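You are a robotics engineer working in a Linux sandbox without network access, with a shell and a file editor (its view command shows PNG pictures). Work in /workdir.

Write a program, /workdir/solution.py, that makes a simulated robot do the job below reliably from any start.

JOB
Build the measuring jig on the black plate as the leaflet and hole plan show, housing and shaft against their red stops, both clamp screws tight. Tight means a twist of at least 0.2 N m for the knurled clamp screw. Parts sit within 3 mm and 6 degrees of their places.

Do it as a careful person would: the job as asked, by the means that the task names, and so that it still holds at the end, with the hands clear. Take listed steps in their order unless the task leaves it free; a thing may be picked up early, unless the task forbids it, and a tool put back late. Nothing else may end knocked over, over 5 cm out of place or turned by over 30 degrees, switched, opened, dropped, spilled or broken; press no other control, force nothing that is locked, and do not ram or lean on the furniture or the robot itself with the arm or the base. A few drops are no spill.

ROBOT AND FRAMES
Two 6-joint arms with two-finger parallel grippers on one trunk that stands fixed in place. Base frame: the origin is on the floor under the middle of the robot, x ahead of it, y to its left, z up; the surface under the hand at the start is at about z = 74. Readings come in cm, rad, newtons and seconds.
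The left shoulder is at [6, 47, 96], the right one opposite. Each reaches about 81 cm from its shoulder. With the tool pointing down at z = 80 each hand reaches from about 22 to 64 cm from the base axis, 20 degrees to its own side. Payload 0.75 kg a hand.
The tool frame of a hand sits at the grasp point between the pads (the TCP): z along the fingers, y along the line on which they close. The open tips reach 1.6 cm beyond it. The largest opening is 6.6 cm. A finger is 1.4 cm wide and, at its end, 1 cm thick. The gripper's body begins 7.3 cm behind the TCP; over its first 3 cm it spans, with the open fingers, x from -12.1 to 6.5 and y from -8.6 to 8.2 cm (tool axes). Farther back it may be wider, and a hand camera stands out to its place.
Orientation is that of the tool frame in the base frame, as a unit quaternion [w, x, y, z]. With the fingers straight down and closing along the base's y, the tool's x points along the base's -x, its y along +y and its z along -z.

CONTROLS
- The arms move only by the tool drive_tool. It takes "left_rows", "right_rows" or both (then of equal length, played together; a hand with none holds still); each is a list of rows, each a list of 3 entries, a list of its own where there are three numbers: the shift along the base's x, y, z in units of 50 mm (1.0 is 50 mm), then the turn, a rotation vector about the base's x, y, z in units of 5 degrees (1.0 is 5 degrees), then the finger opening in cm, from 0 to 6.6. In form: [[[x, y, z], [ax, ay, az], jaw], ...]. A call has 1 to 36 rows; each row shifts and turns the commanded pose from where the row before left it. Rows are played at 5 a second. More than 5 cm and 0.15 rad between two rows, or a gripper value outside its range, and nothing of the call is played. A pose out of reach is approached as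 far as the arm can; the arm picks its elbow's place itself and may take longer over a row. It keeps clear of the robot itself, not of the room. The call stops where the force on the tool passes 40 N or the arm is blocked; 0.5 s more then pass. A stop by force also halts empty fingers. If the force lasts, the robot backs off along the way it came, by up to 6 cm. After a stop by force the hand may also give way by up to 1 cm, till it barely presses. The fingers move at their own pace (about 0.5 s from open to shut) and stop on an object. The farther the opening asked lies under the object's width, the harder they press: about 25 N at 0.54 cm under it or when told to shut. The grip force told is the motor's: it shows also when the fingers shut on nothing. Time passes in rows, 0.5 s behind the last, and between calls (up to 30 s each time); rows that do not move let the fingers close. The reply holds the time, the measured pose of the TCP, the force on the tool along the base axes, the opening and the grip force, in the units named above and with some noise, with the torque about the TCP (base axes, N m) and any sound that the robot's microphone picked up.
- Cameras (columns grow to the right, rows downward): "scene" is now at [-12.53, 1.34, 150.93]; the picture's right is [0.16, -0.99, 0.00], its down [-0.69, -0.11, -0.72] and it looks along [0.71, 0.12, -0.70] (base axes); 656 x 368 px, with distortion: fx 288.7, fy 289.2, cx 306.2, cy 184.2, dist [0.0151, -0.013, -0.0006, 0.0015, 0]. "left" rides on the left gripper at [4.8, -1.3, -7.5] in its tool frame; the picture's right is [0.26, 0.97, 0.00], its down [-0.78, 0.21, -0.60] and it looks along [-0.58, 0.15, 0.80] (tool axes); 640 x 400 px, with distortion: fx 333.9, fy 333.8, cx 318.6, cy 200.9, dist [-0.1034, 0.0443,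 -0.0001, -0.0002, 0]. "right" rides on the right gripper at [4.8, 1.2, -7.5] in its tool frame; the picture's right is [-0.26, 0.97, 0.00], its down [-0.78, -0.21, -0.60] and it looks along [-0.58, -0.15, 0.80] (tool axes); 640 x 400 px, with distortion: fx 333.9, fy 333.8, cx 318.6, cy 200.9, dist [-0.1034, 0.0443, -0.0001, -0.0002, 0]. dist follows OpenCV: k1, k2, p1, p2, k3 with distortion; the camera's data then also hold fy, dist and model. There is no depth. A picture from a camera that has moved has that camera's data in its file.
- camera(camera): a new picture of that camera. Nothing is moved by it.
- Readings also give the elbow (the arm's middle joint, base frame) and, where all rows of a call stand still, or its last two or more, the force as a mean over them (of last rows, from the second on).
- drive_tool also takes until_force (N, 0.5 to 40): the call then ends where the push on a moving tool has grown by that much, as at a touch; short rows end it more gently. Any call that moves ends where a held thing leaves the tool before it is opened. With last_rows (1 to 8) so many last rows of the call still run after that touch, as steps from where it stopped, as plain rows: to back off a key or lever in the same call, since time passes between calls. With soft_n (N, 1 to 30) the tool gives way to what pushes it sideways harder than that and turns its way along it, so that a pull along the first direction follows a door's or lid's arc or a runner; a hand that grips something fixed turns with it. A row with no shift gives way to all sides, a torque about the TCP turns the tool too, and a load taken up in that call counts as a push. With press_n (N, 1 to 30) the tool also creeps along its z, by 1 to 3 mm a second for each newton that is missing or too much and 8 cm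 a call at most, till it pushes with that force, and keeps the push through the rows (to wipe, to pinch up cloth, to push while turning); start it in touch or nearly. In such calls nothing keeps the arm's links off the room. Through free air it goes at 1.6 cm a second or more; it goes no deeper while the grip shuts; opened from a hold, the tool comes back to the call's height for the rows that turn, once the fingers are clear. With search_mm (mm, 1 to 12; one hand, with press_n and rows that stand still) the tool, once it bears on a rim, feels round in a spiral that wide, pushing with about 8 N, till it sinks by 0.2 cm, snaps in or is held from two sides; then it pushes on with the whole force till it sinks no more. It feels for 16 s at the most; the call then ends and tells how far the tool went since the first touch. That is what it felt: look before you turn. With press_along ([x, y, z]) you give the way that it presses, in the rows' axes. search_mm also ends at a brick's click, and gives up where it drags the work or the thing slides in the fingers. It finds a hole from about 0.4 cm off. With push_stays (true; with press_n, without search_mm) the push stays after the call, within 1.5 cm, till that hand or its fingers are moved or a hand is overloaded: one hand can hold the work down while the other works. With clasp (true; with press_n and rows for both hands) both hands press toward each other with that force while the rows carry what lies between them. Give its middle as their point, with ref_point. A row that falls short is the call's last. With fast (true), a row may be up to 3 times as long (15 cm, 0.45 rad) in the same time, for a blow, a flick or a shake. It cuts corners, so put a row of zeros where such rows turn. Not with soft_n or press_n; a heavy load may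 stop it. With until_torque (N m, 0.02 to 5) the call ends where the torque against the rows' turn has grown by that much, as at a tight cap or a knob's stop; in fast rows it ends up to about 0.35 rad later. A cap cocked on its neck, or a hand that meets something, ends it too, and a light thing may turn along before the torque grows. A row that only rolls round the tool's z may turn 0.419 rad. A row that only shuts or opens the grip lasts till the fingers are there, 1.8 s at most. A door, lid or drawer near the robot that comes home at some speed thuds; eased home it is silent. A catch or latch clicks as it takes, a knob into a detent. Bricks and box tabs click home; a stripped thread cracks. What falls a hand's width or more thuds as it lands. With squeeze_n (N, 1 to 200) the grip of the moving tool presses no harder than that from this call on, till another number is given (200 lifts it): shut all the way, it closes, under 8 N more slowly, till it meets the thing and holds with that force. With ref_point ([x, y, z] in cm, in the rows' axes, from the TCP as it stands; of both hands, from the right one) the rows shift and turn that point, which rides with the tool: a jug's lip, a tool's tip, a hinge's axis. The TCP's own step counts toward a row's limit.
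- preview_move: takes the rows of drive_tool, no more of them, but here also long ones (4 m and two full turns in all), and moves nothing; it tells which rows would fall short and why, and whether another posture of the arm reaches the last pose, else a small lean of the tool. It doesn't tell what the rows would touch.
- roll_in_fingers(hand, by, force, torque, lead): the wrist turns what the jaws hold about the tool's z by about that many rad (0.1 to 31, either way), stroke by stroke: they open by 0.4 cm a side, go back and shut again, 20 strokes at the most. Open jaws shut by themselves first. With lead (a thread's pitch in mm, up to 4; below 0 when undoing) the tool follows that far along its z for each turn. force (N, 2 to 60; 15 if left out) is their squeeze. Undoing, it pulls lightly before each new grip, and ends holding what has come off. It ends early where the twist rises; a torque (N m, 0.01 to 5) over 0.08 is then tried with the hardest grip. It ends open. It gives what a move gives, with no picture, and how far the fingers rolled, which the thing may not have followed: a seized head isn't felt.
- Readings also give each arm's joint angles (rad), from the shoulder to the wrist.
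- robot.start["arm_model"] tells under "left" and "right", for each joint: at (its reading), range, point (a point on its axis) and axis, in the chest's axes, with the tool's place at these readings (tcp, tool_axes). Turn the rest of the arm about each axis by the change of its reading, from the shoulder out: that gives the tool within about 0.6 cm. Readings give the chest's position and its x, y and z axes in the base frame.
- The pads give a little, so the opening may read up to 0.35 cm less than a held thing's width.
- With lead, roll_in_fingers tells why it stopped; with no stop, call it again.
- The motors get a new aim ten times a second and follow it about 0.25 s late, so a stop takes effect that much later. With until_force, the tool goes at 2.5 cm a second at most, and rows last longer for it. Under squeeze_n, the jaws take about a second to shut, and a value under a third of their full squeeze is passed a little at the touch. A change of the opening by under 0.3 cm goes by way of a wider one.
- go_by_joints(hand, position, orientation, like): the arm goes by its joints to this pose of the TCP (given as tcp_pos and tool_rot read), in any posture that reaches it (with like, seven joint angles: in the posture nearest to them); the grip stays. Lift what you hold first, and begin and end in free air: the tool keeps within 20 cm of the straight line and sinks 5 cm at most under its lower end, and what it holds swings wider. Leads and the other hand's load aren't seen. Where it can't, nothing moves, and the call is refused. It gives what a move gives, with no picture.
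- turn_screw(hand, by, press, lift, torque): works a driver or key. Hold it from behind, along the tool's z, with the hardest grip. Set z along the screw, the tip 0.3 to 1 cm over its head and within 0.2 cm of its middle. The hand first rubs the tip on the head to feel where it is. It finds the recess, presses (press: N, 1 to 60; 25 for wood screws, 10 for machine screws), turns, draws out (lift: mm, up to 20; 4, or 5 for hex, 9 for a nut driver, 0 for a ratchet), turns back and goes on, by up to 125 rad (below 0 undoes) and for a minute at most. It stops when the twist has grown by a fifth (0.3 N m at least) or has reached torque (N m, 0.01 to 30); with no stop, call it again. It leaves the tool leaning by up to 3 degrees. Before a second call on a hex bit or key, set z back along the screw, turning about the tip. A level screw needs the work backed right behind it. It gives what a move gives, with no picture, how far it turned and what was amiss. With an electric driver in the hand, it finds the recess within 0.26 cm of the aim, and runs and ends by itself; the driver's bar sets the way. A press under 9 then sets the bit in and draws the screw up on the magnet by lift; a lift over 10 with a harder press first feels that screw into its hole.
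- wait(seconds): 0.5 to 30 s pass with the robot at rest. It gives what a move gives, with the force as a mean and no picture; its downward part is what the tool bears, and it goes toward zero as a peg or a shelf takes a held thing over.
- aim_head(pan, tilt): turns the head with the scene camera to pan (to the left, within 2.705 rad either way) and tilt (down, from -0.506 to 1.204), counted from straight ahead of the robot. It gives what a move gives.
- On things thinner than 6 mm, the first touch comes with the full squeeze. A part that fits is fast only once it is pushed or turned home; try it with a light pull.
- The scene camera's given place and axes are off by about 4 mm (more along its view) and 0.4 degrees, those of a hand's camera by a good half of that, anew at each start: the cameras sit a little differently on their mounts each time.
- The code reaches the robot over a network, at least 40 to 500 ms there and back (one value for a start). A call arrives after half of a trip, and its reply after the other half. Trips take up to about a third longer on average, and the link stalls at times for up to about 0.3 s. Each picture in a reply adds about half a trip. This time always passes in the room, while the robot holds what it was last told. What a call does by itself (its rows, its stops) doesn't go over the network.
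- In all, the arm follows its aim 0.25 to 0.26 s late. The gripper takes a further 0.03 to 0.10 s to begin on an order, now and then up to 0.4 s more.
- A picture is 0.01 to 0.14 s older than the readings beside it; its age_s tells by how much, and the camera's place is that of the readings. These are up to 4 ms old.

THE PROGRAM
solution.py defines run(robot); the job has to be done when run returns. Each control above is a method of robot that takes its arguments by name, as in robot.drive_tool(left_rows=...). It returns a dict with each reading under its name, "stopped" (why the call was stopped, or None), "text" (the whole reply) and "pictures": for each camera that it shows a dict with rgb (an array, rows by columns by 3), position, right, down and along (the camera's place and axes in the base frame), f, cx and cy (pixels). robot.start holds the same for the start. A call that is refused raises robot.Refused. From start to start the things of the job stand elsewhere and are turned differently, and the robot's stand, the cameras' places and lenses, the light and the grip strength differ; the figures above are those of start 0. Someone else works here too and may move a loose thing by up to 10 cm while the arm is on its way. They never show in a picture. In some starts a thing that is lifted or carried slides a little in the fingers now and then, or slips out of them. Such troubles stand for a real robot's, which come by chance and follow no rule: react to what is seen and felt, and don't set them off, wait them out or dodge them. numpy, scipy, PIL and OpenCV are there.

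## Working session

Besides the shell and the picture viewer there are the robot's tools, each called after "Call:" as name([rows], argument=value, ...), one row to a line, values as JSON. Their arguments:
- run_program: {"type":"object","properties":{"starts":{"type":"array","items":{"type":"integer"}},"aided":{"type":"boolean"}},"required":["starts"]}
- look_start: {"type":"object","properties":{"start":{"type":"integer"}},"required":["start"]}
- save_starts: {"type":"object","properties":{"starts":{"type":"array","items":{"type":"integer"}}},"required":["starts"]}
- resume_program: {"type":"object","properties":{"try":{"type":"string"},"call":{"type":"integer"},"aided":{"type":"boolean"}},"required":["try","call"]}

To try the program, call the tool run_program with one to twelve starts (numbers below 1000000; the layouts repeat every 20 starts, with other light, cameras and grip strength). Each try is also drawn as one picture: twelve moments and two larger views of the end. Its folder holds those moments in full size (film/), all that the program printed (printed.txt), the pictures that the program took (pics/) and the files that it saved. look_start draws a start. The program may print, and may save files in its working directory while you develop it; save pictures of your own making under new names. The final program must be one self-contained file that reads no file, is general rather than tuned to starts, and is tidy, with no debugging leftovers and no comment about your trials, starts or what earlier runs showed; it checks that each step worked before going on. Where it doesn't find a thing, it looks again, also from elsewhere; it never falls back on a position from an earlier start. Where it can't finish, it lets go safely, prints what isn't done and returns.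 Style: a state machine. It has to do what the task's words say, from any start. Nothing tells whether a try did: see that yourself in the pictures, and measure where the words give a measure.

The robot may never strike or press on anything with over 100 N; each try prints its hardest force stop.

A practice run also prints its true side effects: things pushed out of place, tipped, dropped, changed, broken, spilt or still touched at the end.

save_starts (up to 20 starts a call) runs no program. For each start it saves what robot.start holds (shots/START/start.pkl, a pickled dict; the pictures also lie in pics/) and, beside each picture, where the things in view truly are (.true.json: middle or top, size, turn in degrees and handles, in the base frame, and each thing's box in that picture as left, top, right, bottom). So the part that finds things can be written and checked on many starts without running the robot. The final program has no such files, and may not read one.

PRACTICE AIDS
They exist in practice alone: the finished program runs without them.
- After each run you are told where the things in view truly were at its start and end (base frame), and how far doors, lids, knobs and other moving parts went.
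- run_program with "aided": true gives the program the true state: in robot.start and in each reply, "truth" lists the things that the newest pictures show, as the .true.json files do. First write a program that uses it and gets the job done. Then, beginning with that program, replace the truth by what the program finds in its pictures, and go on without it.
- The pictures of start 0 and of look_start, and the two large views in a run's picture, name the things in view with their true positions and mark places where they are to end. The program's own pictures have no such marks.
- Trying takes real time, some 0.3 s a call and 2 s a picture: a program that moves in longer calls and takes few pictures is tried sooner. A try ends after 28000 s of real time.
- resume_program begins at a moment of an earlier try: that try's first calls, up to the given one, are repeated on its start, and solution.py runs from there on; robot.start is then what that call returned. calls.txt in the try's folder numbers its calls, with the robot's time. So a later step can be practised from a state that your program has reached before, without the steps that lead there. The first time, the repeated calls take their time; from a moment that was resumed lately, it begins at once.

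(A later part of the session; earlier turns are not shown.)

```bash
cd /workdir && cat src/s42_kinds.py src/s50_cell.py
```

```text
# ---------------------------------------------------------------------------------------------
# The kinds of things, the ways to hold them, and their places in the jig
# ---------------------------------------------------------------------------------------------

UPRIGHT, ON_SIDE, ON_FACE, UPSIDE_DOWN = np.eye(4), turn(Y, 90 * DEG), turn(X, 90 * DEG), turn(Y, np.pi)
FINGERS_DOWN = turn(Y, np.pi)
ROUND, HALF_TURNS = turn(Z, np.arange(0, 360, 15) * DEG), turn(Z, [0, np.pi])
RANDOM = np.random.default_rng(1)
PAD = np.array([0.25, 0.0, 1.0])
JAW_ROOM = 1.2
STOP_LEAN = 0.06
SCREW_STANDING, SCREW_NEARLY_DOWN, SCREW_SEATED, THREAD_PITCH = 4.8, 4.3, 4.1, 0.125
LEANS = np.union1d(np.linspace(-135, 135, 25), [-39.5, 39.5])
STEEP, ANY_LEAN = LEANS[np.abs(LEANS) < 50], np.union1d(LEANS, np.linspace(-168.75, 180, 32))


def grips(x, z, width, cost=0.0, spins=(0,), leans=LEANS, depths=slice(3)):
    """The (tool pose, width, cost) of ways to take a thing by this point of it. The fingers close
    along its y, turned by a spin; they lean away from its z, and hold it more or less near their ends."""
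    return [(shift(x, 0, z) @ turn(Z, spin * DEG) @ turn(Y, lean * DEG) @ FINGERS_DOWN @ shift(*-PAD) @ shift(z=-short),
             width, cost + risk)
            for spin in spins for lean in leans for short, risk in ((0, 0), (0.35, 0.4), (0.62, 1.2))[depths]]


class Kind:
    """`lies` are the ways in which it comes to rest, `twins` the poses in which it looks the same.
    Its `stances` are the twins and, at a cost, poses `askew` from which it rights itself."""

    def __init__(self, name, shape, colour, count, lies, twins, holds=(), spigot=0.0, mass=0.03, askew=()):
        self.name, self.shape, self.colour, self.count = name, shape, colour, count
        self.lies, self.twins, self.spigot, self.mass = lies, np.array(twins), spigot, mass
        self.round, self.loose = len(twins) > 2, len(holds) > 0
        self.stances = np.vstack([self.twins] + [self.twins @ pose for pose in askew])
        self.stance_costs = np.where(np.arange(len(self.stances)) < len(twins), 0.0, 2.5)
        points = RANDOM.uniform(shape.corners.min(0) - 1.3, shape.corners.max(0) + 1.3, (12000, 3))
        depth = -shape.distance(points)
        self.filling = points[(depth > 0.05) & (depth < 0.4)][:90]
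        self.halo = points[(depth < -0.3) & (depth > -1.0)][:90]
        self.feet = shape.skin[RANDOM.permutation(len(shape.skin))[:70]]
        holds = [hold for hold in holds if shape.distance(apply(hold[0], hand_points(hold[1] + 0.1)[0])).min() > 0]
        self.holds, self.widths, self.hold_costs = (np.array([hold[k] for hold in holds]) for k in range(3))

    def levelled(self, pose):
        """The same pose; for a round thing, turned about its axis till its y is level."""
        return pose @ turn(Z, np.arctan2(pose[Z, Y], pose[Z, X])) if self.round else pose

    def nearest_twin(self, pose, other):
        """Of the poses that look like this one, the one that is turned most like the other."""
        poses = pose @ self.twins
        best = poses[np.einsum('tij,ij->t', poses[:, :3, :3], other[:3, :3]).argmax()]
        rest = inverse(best) @ other
        return best @ turn(Z, np.arctan2(rest[Y, X] - rest[X, Y], rest[X, X] + rest[Y, Y])) if self.round else best


class Thing:
    """`seat` is the place in the jig that it has been put in, if any; `tight` is for screws."""

    def __init__(self, kind, pose):
        self.kind, self.shape, self.pose = kind, kind.shape, pose
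        self.seat, self.tight = None, False
        self.mishaps, self.mendings, self.rescues = 0, 0, 0

    def middle(self):
        return apply(self.pose, self.shape.centre[None])[0]


PIN_RACKS = Kind('pin rack', PIN_RACK, 'grey', 1, [UPRIGHT], HALF_TURNS)
SCREW_RACKS = Kind('screw rack', SCREW_RACK, 'grey', 1, [UPRIGHT], HALF_TURNS)
CRADLES = Kind('cradle', CRADLE, 'grey', 1, [UPRIGHT], HALF_TURNS)
RESTS = Kind('rest post', REST, 'blue', 3, [UPRIGHT, ON_SIDE, UPSIDE_DOWN], ROUND, grips(0, 1.2, 1.8, leans=ANY_LEAN), 1.2)
STOPS = Kind('stop pin', STOP, 'red', 4, [UPRIGHT, ON_SIDE], ROUND, grips(0, 2.0, 1.2) + grips(0, 3.3, 1.2, 0.4), 1.2)
HEELS = Kind('heel post', HEEL, 'green', 2, [UPRIGHT, ON_SIDE], ROUND, grips(0, 1.6, 1.6) + grips(0, 2.4, 1.6, 0.3), 1.2)
BALLS = Kind('reference ball', BALL, 'grey', 1, [UPRIGHT, ON_SIDE], ROUND,
             grips(0, 1.05, 1.8, leans=LEANS[np.abs(LEANS) > 30]) + grips(0, 1.05, 1.8, 1.5, leans=STEEP), 1.2)
VEES = Kind('vee block', VEE, 'grey', 2, [UPRIGHT, ON_SIDE, ON_FACE, UPSIDE_DOWN], HALF_TURNS,
            grips(0, 1.2, 1.4, 0, [0], ANY_LEAN) + grips(0, 1.5, 2.8, 0.2, [90], ANY_LEAN) + grips(0, 2.2, 2.8, 0.4, [90]), 1.2, 0.07)
SHAFTS = Kind('shaft', SHAFT, 'yellow', 1, [ON_SIDE], np.vstack([ROUND, UPSIDE_DOWN @ ROUND]),
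              grips(0, 0, 2.4, leans=90 + STEEP), mass=0.23)
HOUSINGS = Kind('housing', HOUSING, 'grey', 1, [UPRIGHT], [UPRIGHT],
                grips(0, 2.45, 3.5, 0, range(0, 360, 15), STEEP, slice(1)), mass=0.26)
STRAPS = Kind('strap', STRAP, 'yellow', 2, [UPRIGHT, ON_FACE], [UPRIGHT, shift(z=1) @ turn(X, np.pi)],
              sum((grips(x, 0.97, 1.8, cost, [0, 180], STEEP, slice(2)) for x, cost in ((2, 0), (3.1, 0.5), (0, 0.7), (-2.2, 1.5))), []),
              mass=0.08, askew=shift(z=0.5) @ turn(X, [-0.1, 0.1]) @ shift(z=-0.5))
SCREWS = Kind('clamp screw', SCREW, 'grey', 2, [turn(Y, 81 * DEG), UPSIDE_DOWN], ROUND, grips(0, 1.5, 2.6, leans=ANY_LEAN), 3.7, 0.07)
LOOKALIKES = [(PIN_RACKS,), (HOUSINGS, CRADLES, SCREW_RACKS), (STOPS,), (RESTS,), (HEELS,), (SHAFTS, STRAPS),
              (HOUSINGS, CRADLES, SCREW_RACKS), (BALLS, SCREWS, VEES)]
ALL_KINDS = list(dict.fromkeys(sum(LOOKALIKES, ())))


class Seat:
    """A pose for a thing. Its point `tip` leads the way; it enters a hole (or takes a pin) by `depth`. The
    thing comes down from `hover` above that, and in the end it is pushed along `push` against the `stops`."""

    def __init__(self, kind, pose, name, tip, depth=0.0, hover=1.2, push=(0, 0, 0), stops=()):
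        self.kind, self.pose, self.name, self.stops = kind, pose, name, stops
        self.tip, self.depth, self.hover, self.push = shift(*tip), depth, hover, np.array(push, float)

    def miss(self, pose):
        """The step from this seat to a thing's pose."""
        return gap(self.kind.nearest_twin(self.pose, pose), pose)

    def gaps(self, pose):
        """How far a thing in this pose stays from each stop; below 0 it leans on the stop."""
        stops = np.reshape([HOLES[hole] + 2.8 * UP for hole in self.stops], (-1, 3))
        return self.kind.shape.distance(apply(inverse(pose), stops)) - 0.6

    def takes(self, pose, slack=0.0):
        """Whether a thing in this pose sits well enough, and against the stops."""
        miss = self.miss(pose)
        return (length(miss[:3]) < 0.22 + slack and length(miss[3:]) < 4 * DEG + slack / 2
                and (np.abs(self.gaps(pose) + STOP_LEAN) < 0.12 + slack).all())

    def is_near(self, pose):
        """Whether a thing in this pose only needs a shove."""
        return len(self.stops) > 0 and (np.abs(self.miss(pose)) < [0.7, 0.7, 0.2, 0.06, 0.06, 0.14]).all()

    def bears(self, other):
        """Whether the thing in the other seat rests or leans on the thing in this one."""
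        return JIG.index(other) > JIG.index(self) and any(
            one.kind.shape.distance(apply(inverse(one.pose) @ two.pose, two.kind.shape.skin)).min() < 0.2
            for one, two in ((self, other), (other, self)))


def in_hole(kind, hole, yaw=0.0):
    return Seat(kind, shift(*HOLES[hole]) @ turn(Z, yaw * DEG), hole, (0, 0, -kind.spigot), kind.spigot)


def on_heel(hole, yaw):
    return Seat(STRAPS, shift(*HOLES[hole]) @ shift(z=3.2) @ turn(Z, yaw * DEG), hole, (3, 0, 0), 0.6)


def on_thread(hole):
    """A screw that stands on the mouth of its thread."""
    return Seat(SCREWS, shift(*HOLES[hole]) @ shift(z=SCREW_STANDING), hole, (0, 0, -SCREW_STANDING), 4.2)


# The hole plan, in the order of the leaflet's steps.
JIG = ([in_hole(RESTS, hole) for hole in ('B3', 'B5', 'C4')]
       + [in_hole(STOPS, hole) for hole in ('A3', 'A5', 'A9', 'C2')]
       + [in_hole(HEELS, hole) for hole in ('B7', 'E4')]
       + [in_hole(BALLS, 'E1'), in_hole(VEES, 'B9', 90), in_hole(VEES, 'D9', 90),
          Seat(SHAFTS, shift(0.37, -12, 3.0) @ ON_SIDE, 'the vees', (0, 0, 0), 0.0, 2.7, (1, 0, 0), ['A9']),
          Seat(HOUSINGS, shift(3.0, 4.3, 2.0) @ turn(Z, -90 * DEG), 'the rests', (0, 0, 0), 0.0, 3.0, (1, 1, 0), ['A3', 'A5', 'C2']),
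          on_heel('B6', -90), on_heel('D4', 180), on_thread('B6'), on_thread('D4')])


# ---------------------------------------------------------------------------------------------
# The robot among the things: safe ways and good places to look from
# ---------------------------------------------------------------------------------------------

TABLE_HEIGHT = 74.0
SKY = 9.0
PARKED = np.array([0.0, -0.15, 2.1, 0.0, 1.19, 0.0])


def headings():
    """Orientations of the tool to look with, for an arm that reaches out along x."""
    angles = np.vstack([grid([0], [0], np.arange(0, 360, 40)),
                        grid([0, -50, 50, -100, 100], [22, 42], np.arange(0, 360, 40))]) * DEG
    return turn(Z, angles[:, 0]) @ turn(Y, -angles[:, 1]) @ FINGERS_DOWN @ turn(Z, angles[:, 2] + angles[:, 0])


HEADINGS = headings()


def within_limits(joints, margin=0.0):
    return ((joints >= JOINT_LOW + margin) & (joints <= JOINT_HIGH - margin)).all(-1)


def joint_path(arm, stations):
    """Readings from one station to the next, a row apart; slower toward the end."""
    path = []
    for start, end in zip(stations[:-1], stations[1:]):
        probe = arm.tool(np.linspace(start, end, 6))
        steps = gap(probe[:-1], probe[1:])
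        count = max(length(steps[:, :3]).sum() / 3.8, length(steps[:, 3:]).sum() / 0.125, np.abs(end - start).max() / 0.15)
        path += list(np.linspace(start, end, int(count) + 2)[1:])
    before = path[-2] if len(path) > 1 else stations[0]
    return np.array(path[:-1] + [0.3 * before + 0.7 * path[-1], path[-1]])


class Cell:
    """Only one arm is out at a time; the other is parked over its own side of the table."""

    def __init__(self, robot):
        self.robot = robot
        self.arms = [Arm(robot, side) for side in ('left', 'right')]
        for arm in self.arms:
            arm.base = shift(z=TABLE - TABLE_HEIGHT)
        self.calibration, self.working = None, None
        self.sheets, self.things, self.views = [], [], []
        self.mat, self.seen_mat, self.lost = None, PLATE.corners[:, :2], None

    def bodies(self, but=None):
        return bodies_of(thing for thing in self.things if thing is not but)

    def walls(self, arm):
        """What stands higher than the work."""
        base = self.arms[0].base
        bodies = [(SHEET, pose) for pose in self.sheets] + [(DECK, base)] + [(TURRET, base @ one.shoulder) for one in self.arms]
        return bodies + [(PARKED_ARM, base @ one.shoulder) for one in self.arms if one is not arm]

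    def outline(self, arm):
        """Points of the hand and of what it holds, and the room that they need."""
        points, needs = hand_points(arm.opening)
        if arm.held is None:
            return points, needs
        skin = apply(arm.grip, arm.held.shape.skin[::3])
        return np.vstack([points, skin]), np.r_[needs, np.full(len(skin), 0.1)]

    def rise(self, arm):
        """Lift the hand above the work: straight up, or else from the shoulder."""
        missing = SKY - apply(arm.tool(), self.outline(arm)[0])[:, Z].min()
        if missing > 1.0:
            path = arm.line(shift(z=missing) @ arm.tool(), 1.5)
            if not within_limits(path, -0.08).all():
                path = np.linspace(arm.joints, arm.joints - [0, missing / 40, 0, 0, 0, 0], len(path) + 1)[1:]
            arm.insist(arm.follow(path, learn=False) or not arm.reply['stopped'])

    def travel(self, arm, goal):
        """Go to these readings through the free air above the work."""
        if self.working not in (None, arm):
            self.park(self.working)
        self.working = arm
        self.rise(arm)
        arm.find_aim()
        points, needs = self.outline(arm)
        ends = np.array([arm.joints, goal])
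        raised, folded = ends - [0, 0.17, 0, 0, 0, 0], ends.copy()
        folded[:, 1:3] = PARKED[1:3] - [0.1, 0.2]
        ways = []
        for vias in ([], raised[:1], raised[1:], raised, folded[:1], folded[1:], folded):
            path = joint_path(arm, [ends[0], *vias, goal])
            room = clearance(arm.tool(np.vstack([ends[0], path])), points, needs + 1.5, self.walls(arm), SKY - 2.5)
            ways.append((min(room.min() - min(room[0], room[-1], 0) + 0.4, 0), -len(ways), path))
            if ways[-1][0] == 0:
                break
        shortfall, _, path = max(ways, key=lambda way: way[:2])
        if shortfall < -1.2:
            raise Setback('no free way for the %s arm' % arm.side)
        arm.insist(arm.follow(path))

    def park(self, arm):
        self.working = arm
        arm.trim = np.zeros(6)
        self.travel(arm, PARKED)
        self.working = None

    def draw_back(self):
        """From the start poses: fold each arm toward its own shoulder first, then swing it out."""
        for arm in self.arms:
            arm.find_aim()
            arm.follow(joint_path(arm, [arm.joints, np.r_[arm.joints[0], PARKED[1:]] - [0, 0.05, 0.1, 0, 0, 0]]), learn=False)
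        for arm in self.arms:
            self.park(arm)

    def head_view(self, base):
        picture = self.robot.camera(camera='scene')['pictures']['scene']
        return View(picture, base @ camera_pose(picture))

    def find_work(self):
        """Find the plate, the sheets and the mat with the head camera, make the plate the world, and
        calibrate both arms on it."""
        for pan, tilt in ((0, 0.8), (0.3, 0.72), (-0.3, 0.72), (0, 0.6), (0, 0.95)):
            self.robot.aim_head(pan=pan, tilt=tilt)
            view = self.head_view(np.eye(4))
            plate = find_plate(view, TABLE_HEIGHT)
            sheets = [] if plate is None else find_sheets(view, plate)
            if len(sheets) == 2:
                break
        else:
            raise Setback('the plate and its sheets do not show')
        self.calibration, self.views = Calibration(self.arms, inverse(plate)), []
        for arm in self.arms:
            self.sheets = [arm.base @ sheet for sheet in sheets]
            self.calibrate(arm)
        view.pose = arm.base @ view.pose
        self.sheets, self.mat = [arm.base @ sheet for sheet in sheets], mat_outline(bare_mat([view]), self.seen_mat)

    def viewpoints(self, arm, targets, distance, margin=0.0):
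        """Readings from which the hand's camera looks down at one of the targets from about that far."""
        away = targets - place(arm.foot(arm.base, arm.errors))
        tools = (turn(Z, np.arctan2(away[:, Y], away[:, X]))[:, None] @ HEADINGS).reshape(-1, 4, 4)
        cameras = tools @ arm.lens()
        along = cameras[:, :3, Z]
        tools[:, :3, 3] = np.repeat(targets, len(HEADINGS), 0) - distance * along - place(cameras)
        points, needs = (values[::4] for values in hand_points(FULL_OPENING))
        lowest = tools[:, Z, 3] + (tools[:, Z, :3] @ points.T).min(1)
        tools[:, :3, 3] += along * (np.maximum(SKY + margin - lowest, 0) / np.minimum(along[:, Z], -0.1))[:, None]
        joints = arm.joints_for(tools)
        good = within_limits(joints, 0.1) & (along[:, Z] < -0.55)
        good[good] = clearance(tools[good], points, needs + 2 + margin, self.walls(arm), -np.inf) > 0
        return joints[good]

    def sights(self, arm, tools, spots, opening=FULL_OPENING):
        """For each pose of the tool and each spot: how well the spot shows, and the direction to it."""
        local = apply(inverse(tools), spots)
        camera = Camera(self.robot.start['pictures'][arm.side], arm.lens())
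        seen = camera.inside(camera.pixels(local), 25)
        seen[seen] = ~hidden(finger_bodies(np.eye(4), opening), place(camera.pose), local[seen], 0.3)
        sight = spots - place(tools @ camera.pose)[:, None]
        return seen * np.minimum((22 / length(sight)) ** 2, 1.5) * ramp(-unit(sight)[..., Z], 0.35, 0.65), unit(sight)

    def look_from(self, arm, joints):
        self.travel(arm, joints)
        arm.set_jaw(FULL_OPENING, 1 if arm.opening > FULL_OPENING - 0.3 else 4)
        return HandView(arm)

    def sight_plate(self, view):
        """Add the view to the calibration if it shows the plate's rings."""
        settled = self.calibration.count(view.arm) >= 3
        guess = view.pose if settled else guess_from_lattice(view)
        found = None if guess is None else pose_from_rings(view, guess, PLAIN_HOLES, (1.0, 0.05), 8)
        if found is not None:
            self.calibration.add(view.arm, *found[:2])
            for one in self.views + [view]:
                one.update()

    def calibrate(self, arm, wanted=5):
        """Look at the plate from postures that differ as much as they can."""
        taken = []
        while self.calibration.count(arm) < wanted:
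            if len(taken) == 3 * wanted:
                raise Setback('the %s camera does not find the holes of the plate' % arm.side)
            rough = self.calibration.count(arm) < 2
            joints = self.viewpoints(arm, grid([-2, 2], [-4, 0, 4], [0]), 25 if rough else 20, 6 if rough else 1)
            quality = self.sights(arm, arm.tool(joints), PLAIN_HOLES)[0].sum(1)
            merit = np.minimum(quality / quality.max(), 1.0 if rough else 0.65) * 6 - 0.25 * length(joints - arm.joints)
            if taken:
                merit += np.minimum(length((joints[:, None] - taken) * [2, 2, 2, 1.5, 1.5, 0.7]).min(1), 2.0)
            taken.append(joints[merit.argmax()])
            view = self.look_from(arm, taken[-1])
            self.sight_plate(view)
            self.views.append(view)

    def plan_views(self, spots, count, interest=1.0, seen=1.0, arms=None, distance=27.0):
        """The (arm, readings) that add most to what the views so far, where `seen`, show of these spots."""
        targets = spots[np.unique((spots / 10).round(), axis=0, return_index=True)[1]] if len(spots) > 20 else spots.mean(0)[None]
        targets = targets + RANDOM.normal(size=targets.shape) * [1, 1, 0]
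        choices = [(arm, self.viewpoints(arm, targets, distance)) for arm in arms or self.arms]
        choices = [(arm, joints[::len(joints) // 500 + 1]) for arm, joints in choices if len(joints)]
        if not choices:
            raise Setback('there is no place to look from')
        weights, ways = map(np.concatenate, zip(*[self.sights(arm, arm.tool(joints), spots) for arm, joints in choices]))
        choices = [(arm, one) for arm, joints in choices for one in joints]
        ease = np.array([(1.0 if self.working in (None, arm) else 0.8) / (1 + 0.03 * np.abs(one[3:] - PARKED[3:]).sum())
                         for arm, one in choices])
        known = np.tile(0.08 * np.eye(3), (len(spots), 1, 1))

        def learn(weight, way):
            known[:] += weight[:, None, None] * (np.eye(3) - way[:, :, None] * way[:, None, :])

        for view in self.views:
            weight, way = self.sights(view.arm, view.tool[None], spots)
            learn(weight[0] * seen, way[0])
        chosen = []
        for _ in range(count):
            doubt = np.linalg.inv(known)
            gains = np.log1p(weights * (np.trace(doubt, 0, 1, 2) - np.einsum('csi,sij,csj->cs', ways, doubt, ways, optimize=True)))
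            best = ((gains * interest).sum(1) * ease).argmax()
            learn(weights[best], ways[best])
            chosen.append(choices[best])
        return sorted(chosen, key=lambda choice: (choice[0] is not self.working, choice[0].side, abs(choice[1][0])))

    def open_mat(self, step):
        """Points over the mat, a little beyond its seen edges, that lie before the sheets and in reach."""
        spots = grid(np.arange(-40, 50, step), np.arange(-80, 80, step), [TABLE + 1])
        good = within(self.mat, spots, -1)
        good &= np.min([length(spots - place(arm.base @ arm.shoulder)) for arm in self.arms], 0) < 78
        for sheet in self.sheets:
            local = apply(inverse(sheet), spots)
            good &= (local[:, X] < -1) | ((np.abs(local[:, Y]) > 22) & (local[:, X] < 4))
        return spots[good]

    def glance(self, spots):
        """How much each spot calls for a closer look, judged by the head camera."""
        if self.working:
            self.park(self.working)
        view = self.head_view(self.arms[0].base)
        clues = Clues(view, self.mat, self.walls(None), 1.0)
        for shape, pose in self.bodies():
            clues.explain(shape, pose, 'grey')
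        around = (spots[:, None] + grid(*[np.linspace(-2, 2, 9)] * 2, [0])).reshape(-1, 3)
        weight, bare = clues.weigh(around, 'mat')[0], seen_as(view, table_cover(view))(around)
        clear = weight * (hidden(self.bodies(), place(view.pose), around, 1.0) == 0) > 0
        strange = ((bare < 0.5) * clear).reshape(len(spots), -1).sum(1)
        return 0.02 + 0.25 * (1 - clear.reshape(len(spots), -1).mean(1)) + np.interp(strange, [0, 4, 50, 81], [0, 1, 1, 0.3])

    def forget(self, thing):
        """The thing has to be found anew; most likely it is near where it was."""
        self.things.remove(thing)
        self.lost = thing

    def lacking(self, kinds):
        return [kind for kind in kinds if sum(thing.kind is kind for thing in self.things) < kind.count]

    def search(self, kinds, near=None, rounds=6):
        """Look until all things of these kinds are known: first around a place, if one is given, then
        everywhere, and again from other sides where something shows that isn't recognised."""
        doubts = []
        for attempt in range(rounds):
            spots, centre, reach = self.open_mat(3.5), np.zeros(2), np.array([45.0, 75.0])
            if near is not None and attempt < 2:
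                spots, centre, reach = spots[length(spots[:, :2] - near[:2]) < 13], near[:2], 18.0
                interest, count = 1 / (1 + (length(spots[:, :2] - centre) / 7) ** 2), 2
            else:
                interest, count = self.glance(spots), 3 if self.things else 10
            doubtful = np.any([length(spots[:, :2] - doubt) < 3 for doubt in doubts[:3]] + [np.zeros(len(spots), bool)], 0)
            plan = self.plan_views(spots, count, interest + 2 * doubtful, 1 - 0.8 * doubtful, distance=24 if doubts else 27)
            self.views += [self.look_from(arm, joints) for arm, joints in plan]
            if not self.things:
                bare = bare_mat(self.views)
                self.sheets = [settle_sheet(sheet, bare) for sheet in self.sheets]
            self.seen_mat = mat_outline(bare_mat(self.views), self.seen_mat)
            clues = [Clues(view, self.seen_mat, self.walls(view.arm)) for view in self.views]
            found, doubts = find_things(clues, self.things, centre, reach)
            self.things += found
            LOG('search', attempt, len(self.views), [kind.name for kind in self.lacking(kinds)], np.array(doubts[:4]).round().tolist())
            if not self.lacking(kinds):
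                return
        raise Setback('not found: ' + ', '.join(kind.name for kind in self.lacking(kinds)))
```

```bash
cd /workdir && cat src/s55_plan.py
```

```text
# ---------------------------------------------------------------------------------------------
# Planning: which arm takes a thing how, and where it is set down on the way if need be
# ---------------------------------------------------------------------------------------------

STEEPEST_LEAN, STEEPEST_JAWS = 62 * DEG, 35 * DEG
STOPOVER_COST, UNCHECKED_COST, HIDDEN_TIP_COST = 5.0, 1.0, 10.0
ARC_STEP = 7.5 * DEG
MOST_RESCUES = 10
JOINT_ROOM = np.array([0.07, 0.015, 0.07, 0.07, 0.07, 0.07])

Move = collections.namedtuple('Move', 'cost thing arm tool hold width seat stance rough', defaults=[False])
Sweep = collections.namedtuple('Sweep', 'cost thing arm start end after')


def backed_off(tools, distance):
    """Poses on the way in and out: midway between straight up and back along the fingers."""
    return moved(tools, distance * unit(UP - tools[..., :3, Z]))


def wrists(arm, tools):
    """Where the wrist is for these poses, counted from the shoulder."""
    return place(tools) - HAND * tools[:, :3, Z] - place(arm.foot(arm.base, arm.errors))


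def strain(arm, tools):
    """How awkward these poses are for the arm; infinite where it cannot take them and rise from them."""
    costs, wrist = np.full(len(tools), np.inf), wrists(arm, tools)
    index = np.nonzero((length(wrist) < 59.5) & (length(wrist + 9.5 * UP) < 59.9) & (length(wrist[:, :2]) > 14)
                       & (-tools[:, Z, Z] > np.cos(STEEPEST_LEAN)) & (np.abs(tools[:, Z, Y]) < np.sin(STEEPEST_JAWS)))[0]
    joints = arm.joints_for(tools[index])
    _, _, bend, roll, pitch, spin = joints.T
    costs[index] = np.where(within_limits(joints, JOINT_ROOM), 0, np.inf) + (
        (np.arccos(np.clip(-tools[index, Z, Z], -1, 1)) / 0.7) ** 2 + 8 * tools[index, Z, Y] ** 2 + 0.3 * roll ** 2
        + 1.5 * ramp(-bend, -0.85, -0.4) + ramp(-pitch, -0.65, -0.3) + ramp(pitch, 1.85, 2.05) + ramp(np.abs(spin), 2.6, 2.9))
    return costs


def bodies_of(things):
    return [(PLATE, UPRIGHT)] + [(thing.shape, thing.pose) for thing in things]


def distance_to(bodies, points):
    return np.min([shape.distance(apply(inverse(pose), points)) for shape, pose in bodies] + [np.full(len(points), np.inf)], 0)


class Planner:
    """Plans for one thing among the others, which are those of the cell unless they are given."""

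    def __init__(self, cell, thing, others=None):
        self.cell, self.thing, self.kind = cell, thing, thing.kind
        self.others = [other for other in (cell.things if others is None else others) if other is not thing]
        self.obstacles = bodies_of(self.others) + cell.walls(None)[:-2]
        self.loose = [(other.shape, other.pose) for other in self.others if other.seat is None and other.kind.loose]
        self.open_holes = PLAIN_HOLES[heights(bodies_of(self.others), PLAIN_HOLES[:, :2]) < 0.1]

    def around(self, pose, reach):
        return [body for body in self.obstacles if distance_to([body], place(pose)[None])[0] < reach]

    def room(self, pose, tools, openings):
        """How much room the hand has at these poses, and on its ways in and out, with the thing in that pose."""
        around, room = self.around(pose, 28), np.full(len(tools), 0.4)
        for opening in np.unique(openings):
            points, needs = hand_points(opening)
            for way, itself in [(tools, 0), (backed_off(tools, 1.5), 1), (backed_off(tools, 3.2), 1),
                                (backed_off(tools, 5), 1), (moved(tools, 2 * UP), 0), (moved(tools, 4.5 * UP), 0)]:
                index = np.nonzero((openings == opening) & (room > 0))[0]
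                if len(index):
                    room[index] = np.minimum(room[index], clearance(
                        way[index], points, needs, around + [(self.kind.shape, pose)] * itself, enough=0.4))
        return room

    def crowding(self, pose, tools, openings):
        room = self.room(pose, tools, openings)
        return np.where(room > 0, 1.5 * (1 - room / 0.4) ** 2, np.inf)

    def blindness(self, arm, pose, tools):
        """A cost for seeing few of the plate's rings from just above these poses."""
        if not len(tools) or length(PLAIN_HOLES[:, :2] - place(pose)[:2]).min() > 3:
            return 0.0
        return 1.2 * np.exp(-self.cell.sights(arm, moved(tools, 3 * UP), self.open_holes, 2.0)[0].sum(1) / 4)

    def tools(self, pose, holds):
        """The tool's poses for each hold and each of the thing's stances in this pose."""
        return self.kind.levelled(pose) @ self.kind.stances @ holds[:, None]

    def costs(self, pose, exact=True, holds=None, widths=None):
        """For each arm and hold: the least cost of having the thing in this pose, and the tool's pose then."""
        holds, widths = (self.kind.holds, self.kind.widths) if holds is None else (holds, widths)
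        tools = self.tools(pose, holds)
        flat = tools.reshape(-1, 4, 4)
        costs = np.array([strain(arm, flat) for arm in self.cell.arms])
        if exact:
            index = np.nonzero(np.isfinite(costs).any(0))[0]
            costs[:, index] += self.crowding(pose, flat[index], np.repeat(widths + JAW_ROOM, tools.shape[1])[index])
            for arm, own in zip(self.cell.arms, costs):
                own[np.isfinite(own)] += self.blindness(arm, pose, flat[np.isfinite(own)])
        else:
            costs += UNCHECKED_COST
        costs = costs.reshape((-1,) + tools.shape[:2]) + self.kind.stance_costs
        return costs.min(2), tools[np.arange(len(holds)), costs.argmin(2)]

    def stance(self, arm, hold, width, seat):
        """The pose in which this arm can best put the thing into the seat with this hold, or None."""
        costs, tools = (values[self.cell.arms.index(arm), 0] for values in self.costs(seat.pose, True, hold[None], np.array([width])))
        return tools @ inverse(hold) if np.isfinite(costs) else None

    def grasp_cost(self, pose):
        """About the least cost of taking the thing from this pose."""
        kind = self.kind
        for some in np.split(np.argsort((self.costs(pose, False)[0] + kind.hold_costs).min(0)), [6, 30]):
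            cost = (self.costs(pose, True, kind.holds[some], kind.widths[some])[0] + kind.hold_costs[some]).min(initial=np.inf)
            if np.isfinite(cost):
                break
        return cost

    def seat_costs(self, seat, exact):
        blocked = exact and distance_to(self.loose, apply(seat.pose, self.kind.shape.skin)).min() < 0.5
        costs = self.costs(seat.pose, exact)[0] + (np.inf if blocked else 0.0)
        if self.kind is SCREWS and seat.depth:
            eyes = place(self.kind.holds @ self.cell.arms[0].lens()) - place(seat.tip)
            costs += HIDDEN_TIP_COST * (length(eyes[:, :2]) < 0.28 * eyes[:, Z])
        return costs

    def buried(self):
        """Whether another thing lies on this one."""
        return any(distance_to([(self.kind.shape, self.thing.pose)], apply(shift(z=-0.4) @ other.pose, other.shape.skin)).min() < -0.15
                   for other in self.others if other.seat is None and other.kind.loose and other.middle()[Z] > self.thing.middle()[Z] + 0.2)

    def free_spots(self, count):
        """Places on the mat with room for the thing: some between the arms, some near it."""
        spots = self.cell.open_mat(1.0)
        spots = spots[within(self.cell.seen_mat, spots, 5.5) & ((spots[:, X] < 0) | (np.abs(spots[:, Y]) > 30))]
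        room = np.minimum(distance_to(self.obstacles, spots), self.kind.shape.radius + 4)
        spots, room = spots[room > 4.5], room[room > 4.5]
        reaches = np.array([length(spots - place(arm.base @ arm.shoulder)) for arm in self.cell.arms])
        prices = np.array([reaches.max(0), length(spots - self.thing.middle()) + 2 * np.abs(reaches.min(0) - 46)]) - 1.5 * room
        chosen = []
        for k in range(min(count, len(spots))):
            chosen.append(spots[prices[k % 2].argmin()])
            prices += 100 * (length(spots - chosen[-1]) < 7)
        return np.reshape(chosen, (-1, 3)) * [1, 1, 0] + TABLE * UP

    def on_mat(self, lies):
        """Seats at free places on the mat, with the thing lying in one of these ways."""
        shape, seats = self.kind.shape, []
        for spot, lie in itertools.product(self.free_spots(6), lies):
            lying = pose_from(lie[:3, :3], np.zeros(3)) @ shift(*-shape.centre)
            for pose in shift(*spot) @ ROUND[::24 if self.kind.round and abs(lie[Z, Z]) == 1 else 2] @ shift(z=-apply(lying, shape.corners)[:, Z].min()) @ lying:
                skin = apply(pose, shape.skin[::4])
                if distance_to(self.obstacles, skin).min() > 1.2 and within(self.cell.seen_mat, skin, 1.0).all():
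                    seats.append(Seat(self.kind, pose, 'the mat', shape.centre))
        return seats

    def stopovers(self):
        """Seats in which the thing can wait: in spare holes of the plate, or lying on the mat."""
        kind, seats = self.kind, []
        if kind.spigot and kind is not SCREWS:
            taken = bodies_of(self.others)[1:] + [(seat.kind.shape, seat.pose) for seat in FULL_JIG]
            seats += [in_hole(kind, name, yaw) for name, hole in HOLES.items() for yaw in range(0, 1 if kind.round else 180, 30)
                      if distance_to(taken, hole + np.arange(0.5, 5)[:, None] * UP).min() > 1.55]
        seats += self.on_mat([lie for lie in kind.lies if lie[Z, Z] < 0.5] if kind.spigot else kind.lies[:1])
        return [seat for seat in seats if length(seat.miss(self.thing.pose) * np.repeat([1, 5], 3)) > 1.5]

    def way_out(self, arm, hold, width, seats):
        """The easiest of these seats that the thing can be put in with this hold, and its pose there."""
        own = self.cell.arms.index(arm)
        costs = [self.costs(seat.pose, False, hold[None], np.array([width]))[0][own, 0] for seat in seats]
        for k in np.argsort(costs)[:np.isfinite(costs).sum()]:
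            stance = self.stance(arm, hold, width, seats[k])
            if stance is not None:
                return seats[k], stance

    def first_move(self, goal, direct=True):
        """The first move on the best route to the goal, or None. Unless the route is to be direct, the
        thing will wait at its first stopover, and it does not matter what is in the way of the goal now."""
        kind = self.kind
        start, tools = self.costs(self.thing.pose)
        start = start + kind.hold_costs
        seats, table, exact = [goal], [self.seat_costs(goal, direct)], {0}
        if not np.isfinite(start).any() or not np.isfinite(table[0]).any() or self.buried():
            return None
        if not direct or (start + table[0]).min() > STOPOVER_COST + 2:
            seats += self.stopovers()
            table += [self.seat_costs(seat, False) for seat in seats[1:]]
        table = np.array(table)
        while len(exact) < 40:
            onward = [np.r_[0, np.full(len(seats) - 1, np.inf)]]
            for _ in range(3):
                carried = (table + onward[-1][:, None, None]).min(0)
                onward.append(np.r_[0, STOPOVER_COST + (table[1:] + kind.hold_costs + carried).min((1, 2), initial=np.inf)])
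            totals = start + table + onward.pop()[:, None, None]
            totals[0] += 0 if direct else np.inf
            first, arm, hold = np.unravel_index(totals.argmin(), totals.shape)
            if not np.isfinite(totals.min()):
                return None
            route = [first]
            while route[-1] != 0:
                route.append((table[route[-1]] + kind.hold_costs + table + onward.pop()[:, None, None]).min((1, 2)).argmin())
            if exact.issuperset(route):
                tool, arm, hold, width = tools[arm, hold], self.cell.arms[arm], kind.holds[hold], kind.widths[hold]
                return Move(totals.min(), self.thing, arm, tool, hold, width, seats[first], self.stance(arm, hold, width, seats[first]))
            for k in set(route) - exact:
                table[k] = self.seat_costs(seats[k], True)
            exact.update(route)

    def arc(self, longest):
        """The arm and the holds, one after the other, for the best clockwise stroke round a standing screw's head."""
        angles, arcs = -np.arange(0, 2 * np.pi - 0.01, ARC_STEP), []
        holds = [hold for hold, _, _ in grips(0, 1.5, 2.6, 0, [0], STEEP, slice(1))]
        pose = shift(*HOLES[self.thing.seat.name]) @ shift(z=SCREW_SEATED)
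        for arm, hold in itertools.product(self.cell.arms, holds):
            tools = pose @ turn(Z, angles) @ hold
            costs = strain(arm, tools)
            good = np.isfinite(costs)
            costs[good] += self.crowding(pose, tools[good], np.full(good.sum(), 2.6 + JAW_ROOM))
            joints = arm.joints_for(tools)
            for first, count in itertools.product(range(len(angles)), range(4, round(longest / ARC_STEP) + 2)):
                index = (first + np.arange(count)) % len(angles)
                if np.abs(np.diff(joints[index], axis=0)).max() < 0.3:
                    arcs.append((costs[index].mean() + 70 / count, arm, turn(Z, angles[index]) @ hold))
        cost, *arc = min(arcs, key=lambda arc: arc[0], default=[np.inf])
        if not np.isfinite(cost):
            raise Setback('no hand can turn the screw at ' + self.thing.seat.name)
        return arc

    def rough_holds(self, arm):
        """The (cost, tool pose, width) of ways in which the fingers would meet the thing on opposite
        sides, square to it or not; the less a small miss would change that, the better."""
        pose, away = self.thing.pose, self.thing.middle() - place(arm.base @ arm.shoulder)
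        heading, lean, spin, short = RANDOM.uniform([-1, 0, -np.pi, -0.3], [1, STEEPEST_LEAN, np.pi, 0.7], (12000, 4)).T
        tools = (shift(*apply(pose, RANDOM.choice(self.kind.filling, len(lean))).T) @ turn(Z, np.arctan2(away[Y], away[X]) + heading)
                 @ turn(Y, -lean) @ FINGERS_DOWN @ turn(Z, spin) @ shift(*-PAD) @ shift(z=-short))
        tools = tools[np.isfinite(strain(arm, tools))][:2500]
        x, y, z = np.moveaxis(apply(inverse(tools) @ pose, self.kind.shape.skin), -1, 0)
        covered = np.minimum(1.8 - z, 0.5 + 0.28 * (1.8 - z) - np.abs(x - PAD[X]))
        sides = np.array([[np.where(covered > depth, side * y, -9).max(1) for side in (-1, 1)] for depth in (-0.25, -0.1, 0.3, 0.55)])
        tools, widths = tools @ shift(y=(sides[1, 1] - sides[1, 0]) / 2), 0.3 * np.round(sides[1].sum(0) / 0.3)
        costs = (strain(arm, tools) + 3 * np.minimum(sides[0] - sides[3], 0.8).sum(0)
                 + 12 * self.kind.mass * length((place(tools @ shift(*PAD)) - self.thing.middle())[:, :2]))
        good = np.isfinite(costs) & ((sides[1] - sides[2]).max(0) < 0.24) & (widths > 1) & (widths + JAW_ROOM < FULL_OPENING)
        costs = costs[good] + self.crowding(pose, tools[good], widths[good] + JAW_ROOM)
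        return [(cost, tool, width) for cost, tool, width in zip(costs, tools[good], widths[good]) if np.isfinite(cost)
                and distance_to([(self.kind.shape, pose)], apply(tool, hand_points(width + JAW_ROOM)[0])).min() > 0]

    def haul(self):
        """A move with a rough hold that sets the thing down on a free part of the mat, or None."""
        holds = [] if self.buried() else [(*one, arm) for arm in self.cell.arms for one in self.rough_holds(arm)]
        LOG('  rough holds', len(holds))
        seats = self.on_mat([lie for lie in self.kind.lies if lie[Z, Z] > -0.5] if self.kind.spigot else self.kind.lies[:1])
        for cost, tool, width, arm in sorted(holds, key=first)[:15]:
            hold = inverse(self.thing.pose) @ tool
            found = self.way_out(arm, hold, width, seats)
            if found:
                return Move(cost, self.thing, arm, tool, hold, width, *found, rough=True)

    def pushes(self):
        """Ways to push the thing with a fingertip: where, which way, how far, and its pose then. Where it
        is tall it topples; else it slides with even friction under it, and sticks to the finger."""
        shape, pose, middle = self.kind.shape, self.thing.pose, self.thing.middle()
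        skin = apply(pose, shape.skin) - middle
        axis = np.linalg.svd((skin - skin.mean(0)) * [1, 1, 0], full_matrices=False)[2][0]
        gyration, bottom = np.mean(length(skin[:, :2]) ** 2), skin[:, Z].min()
        for way in turn(Z, np.arange(0, 360, 22.5) * DEG)[:, :3, :3] @ axis:
            side = np.cross(UP, way)
            along, across = skin @ way, skin @ side
            if np.ptp(skin[:, Z]) > 1.5 * np.ptp(along):
                fallen = nudged(shift(*middle - bottom * way), np.r_[0, 0, 0, np.pi / 2 * side]) @ shift(*-middle) @ pose
                fallen = moved(fallen, (middle[Z] + bottom - apply(fallen, shape.corners)[:, Z].min()) * UP)
                if self.fits(fallen, 0.3):
                    yield middle + along.min() * way, way, 2.0, fallen
                continue
            for share in (0.12, 0.3, 0.5, 0.7, 0.88):
                spot, angle = skin[(along + 3 * np.abs(across - across.min() - share * np.ptp(across))).argmin()], 0.0
                here, ahead, aside = shape.distance(apply(inverse(pose), middle + spot - 0.3 * way + 0.1 * np.array([0 * way, way, side])))
                for distance in np.arange(0.5, 6.6, 0.5) if here - ahead > 0.6 * abs(aside - here) else ():
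                    angle += 0.5 * np.cross(turn(Z, angle)[:3, :3] @ spot, way)[Z] / (gyration + spot[:2] @ spot[:2])
                    after = shift(*(middle + spot + distance * way)) @ turn(Z, angle) @ shift(*-middle - spot) @ pose
                    if abs(angle) > 1.1 or not self.fits(after, -0.1 if distance < 2 else 0.3):
                        break
                    if distance in (2.0, 3.5, 5.0, 6.5):
                        yield middle + spot, way, distance, after

    def fits(self, pose, room):
        """Whether the thing, pushed to this pose, is on the mat and that far from what is around it."""
        skin = apply(moved(pose, 0.5 * UP), self.kind.shape.skin[::3])
        return (distance_to(self.around(pose, 12), skin).min() > room and within(self.cell.mat, skin, 1.0).all()
                and distance_to(self.loose, skin).min() > 4 * room)

    def shortfall(self, pose):
        """By about how many cm the best hold on the thing in this pose lacks reach and room."""
        tools = self.tools(pose, self.kind.holds)
        openings, tools = np.repeat(self.kind.widths + JAW_ROOM, tools.shape[1]), tools.reshape(-1, 4, 4)
        index = np.nonzero((tools[:, Z, Z] < -0.65) & (np.abs(tools[:, Z, Y]) < 0.5))[0]
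        lacks = np.maximum(np.min([length(wrists(arm, tools[index])) for arm in self.cell.arms], 0) - 58, 0)
        some = np.nonzero(lacks < lacks.min(initial=99) + 4)[0]
        some = RANDOM.permutation(some)[:50]
        return (lacks[some] + 2.5 * (0.4 - self.room(pose, tools[index[some]], openings[index[some]]))).min(initial=99)

    def stroke(self, arm, spot, way, distance):
        """The easiest (cost, start, end) of the shut fingers for such a push, made more or less near their ends."""
        points, needs = hand_points(0.0)
        away = spot - place(arm.base @ arm.shoulder)
        heading, lean, spin, beyond = grid([-40, -20, 0, 20, 40], np.arange(0, 62, 5), [0, 45, -45, 90, -90, 160, -160], [0.4, 1.1, 1.8]).T
        levels = apply(self.thing.pose, self.kind.shape.corners)[:, Z]
        floor = max(levels.min(), TABLE) + 0.25
        tools = (shift(*spot[:2], np.clip(spot[Z], floor + 0.3, (floor + levels.max()) / 2))
                 @ turn(Z, np.arctan2(away[Y], away[X]) + heading * DEG) @ turn(Y, -lean * DEG) @ FINGERS_DOWN
                 @ turn(Z, spin * DEG) @ shift(*-PAD) @ shift(z=beyond - 0.8))
        starts = moved(tools, np.maximum(floor - apply(tools, FINGER_POINTS)[..., Z].min(1), 0)[:, None] * UP)
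        costs = strain(arm, moved(starts, -way)) + strain(arm, moved(starts, distance * way)) + 2 * np.abs(beyond - 1)
        starts, costs = starts[np.isfinite(costs)], costs[np.isfinite(costs)]
        touching = np.arange(len(starts))
        while len(touching):
            starts[touching] = moved(starts[touching], -0.3 * way)
            touching = touching[clearance(starts[touching], points[::2], 0.45, [(self.kind.shape, self.thing.pose)], -np.inf) < 0]
        for share, lift in ((0, 0), (1, 0), (0.5, 0), (0, 3), (1, 3)):
            tools = moved(starts, share * (distance + 0.6) * way + lift * UP)
            good = np.isfinite(strain(arm, tools)) | (lift > 0)
            good[good] = clearance(tools[good], points, needs, self.around(self.thing.pose, 34)) > 0
            good[good] = clearance(tools[good], points, needs + 0.5, self.loose, -np.inf) > 0
            starts, costs = starts[good], costs[good]
        return min(zip(costs, starts, moved(starts, (distance + 0.6) * way)), key=first, default=None)

    def sweep(self):
        """A push with the fingertips that brings the thing nearer to where it can be taken, or None."""
        sweeps = []
        ranked = [(self.shortfall(after) + 0.1 * distance + RANDOM.uniform(0, 0.4 * self.thing.rescues), spot, way, distance, after)
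                  for spot, way, distance, after in self.pushes()]
        for lack, *push, after in sorted(ranked, key=first):
            for arm in self.cell.arms:
                stroke = self.stroke(arm, *push)
                if stroke:
                    sweeps.append(Sweep(2 * lack + 0.2 * stroke[0] + 0.5 * min(self.grasp_cost(after), 10), self.thing, arm, *stroke[1:], after))
            if len(sweeps) >= 8:
                break
        return min(sweeps, key=first, default=None)

    def rescue(self):
        """For a thing that cannot be taken properly: a haul or a sweep, or None."""
        if self.thing.rescues < MOST_RESCUES:
            haul = self.haul()
            return haul if haul and haul.cost < 8 and self.thing.mishaps % 3 < 2 else self.sweep() or haul
```

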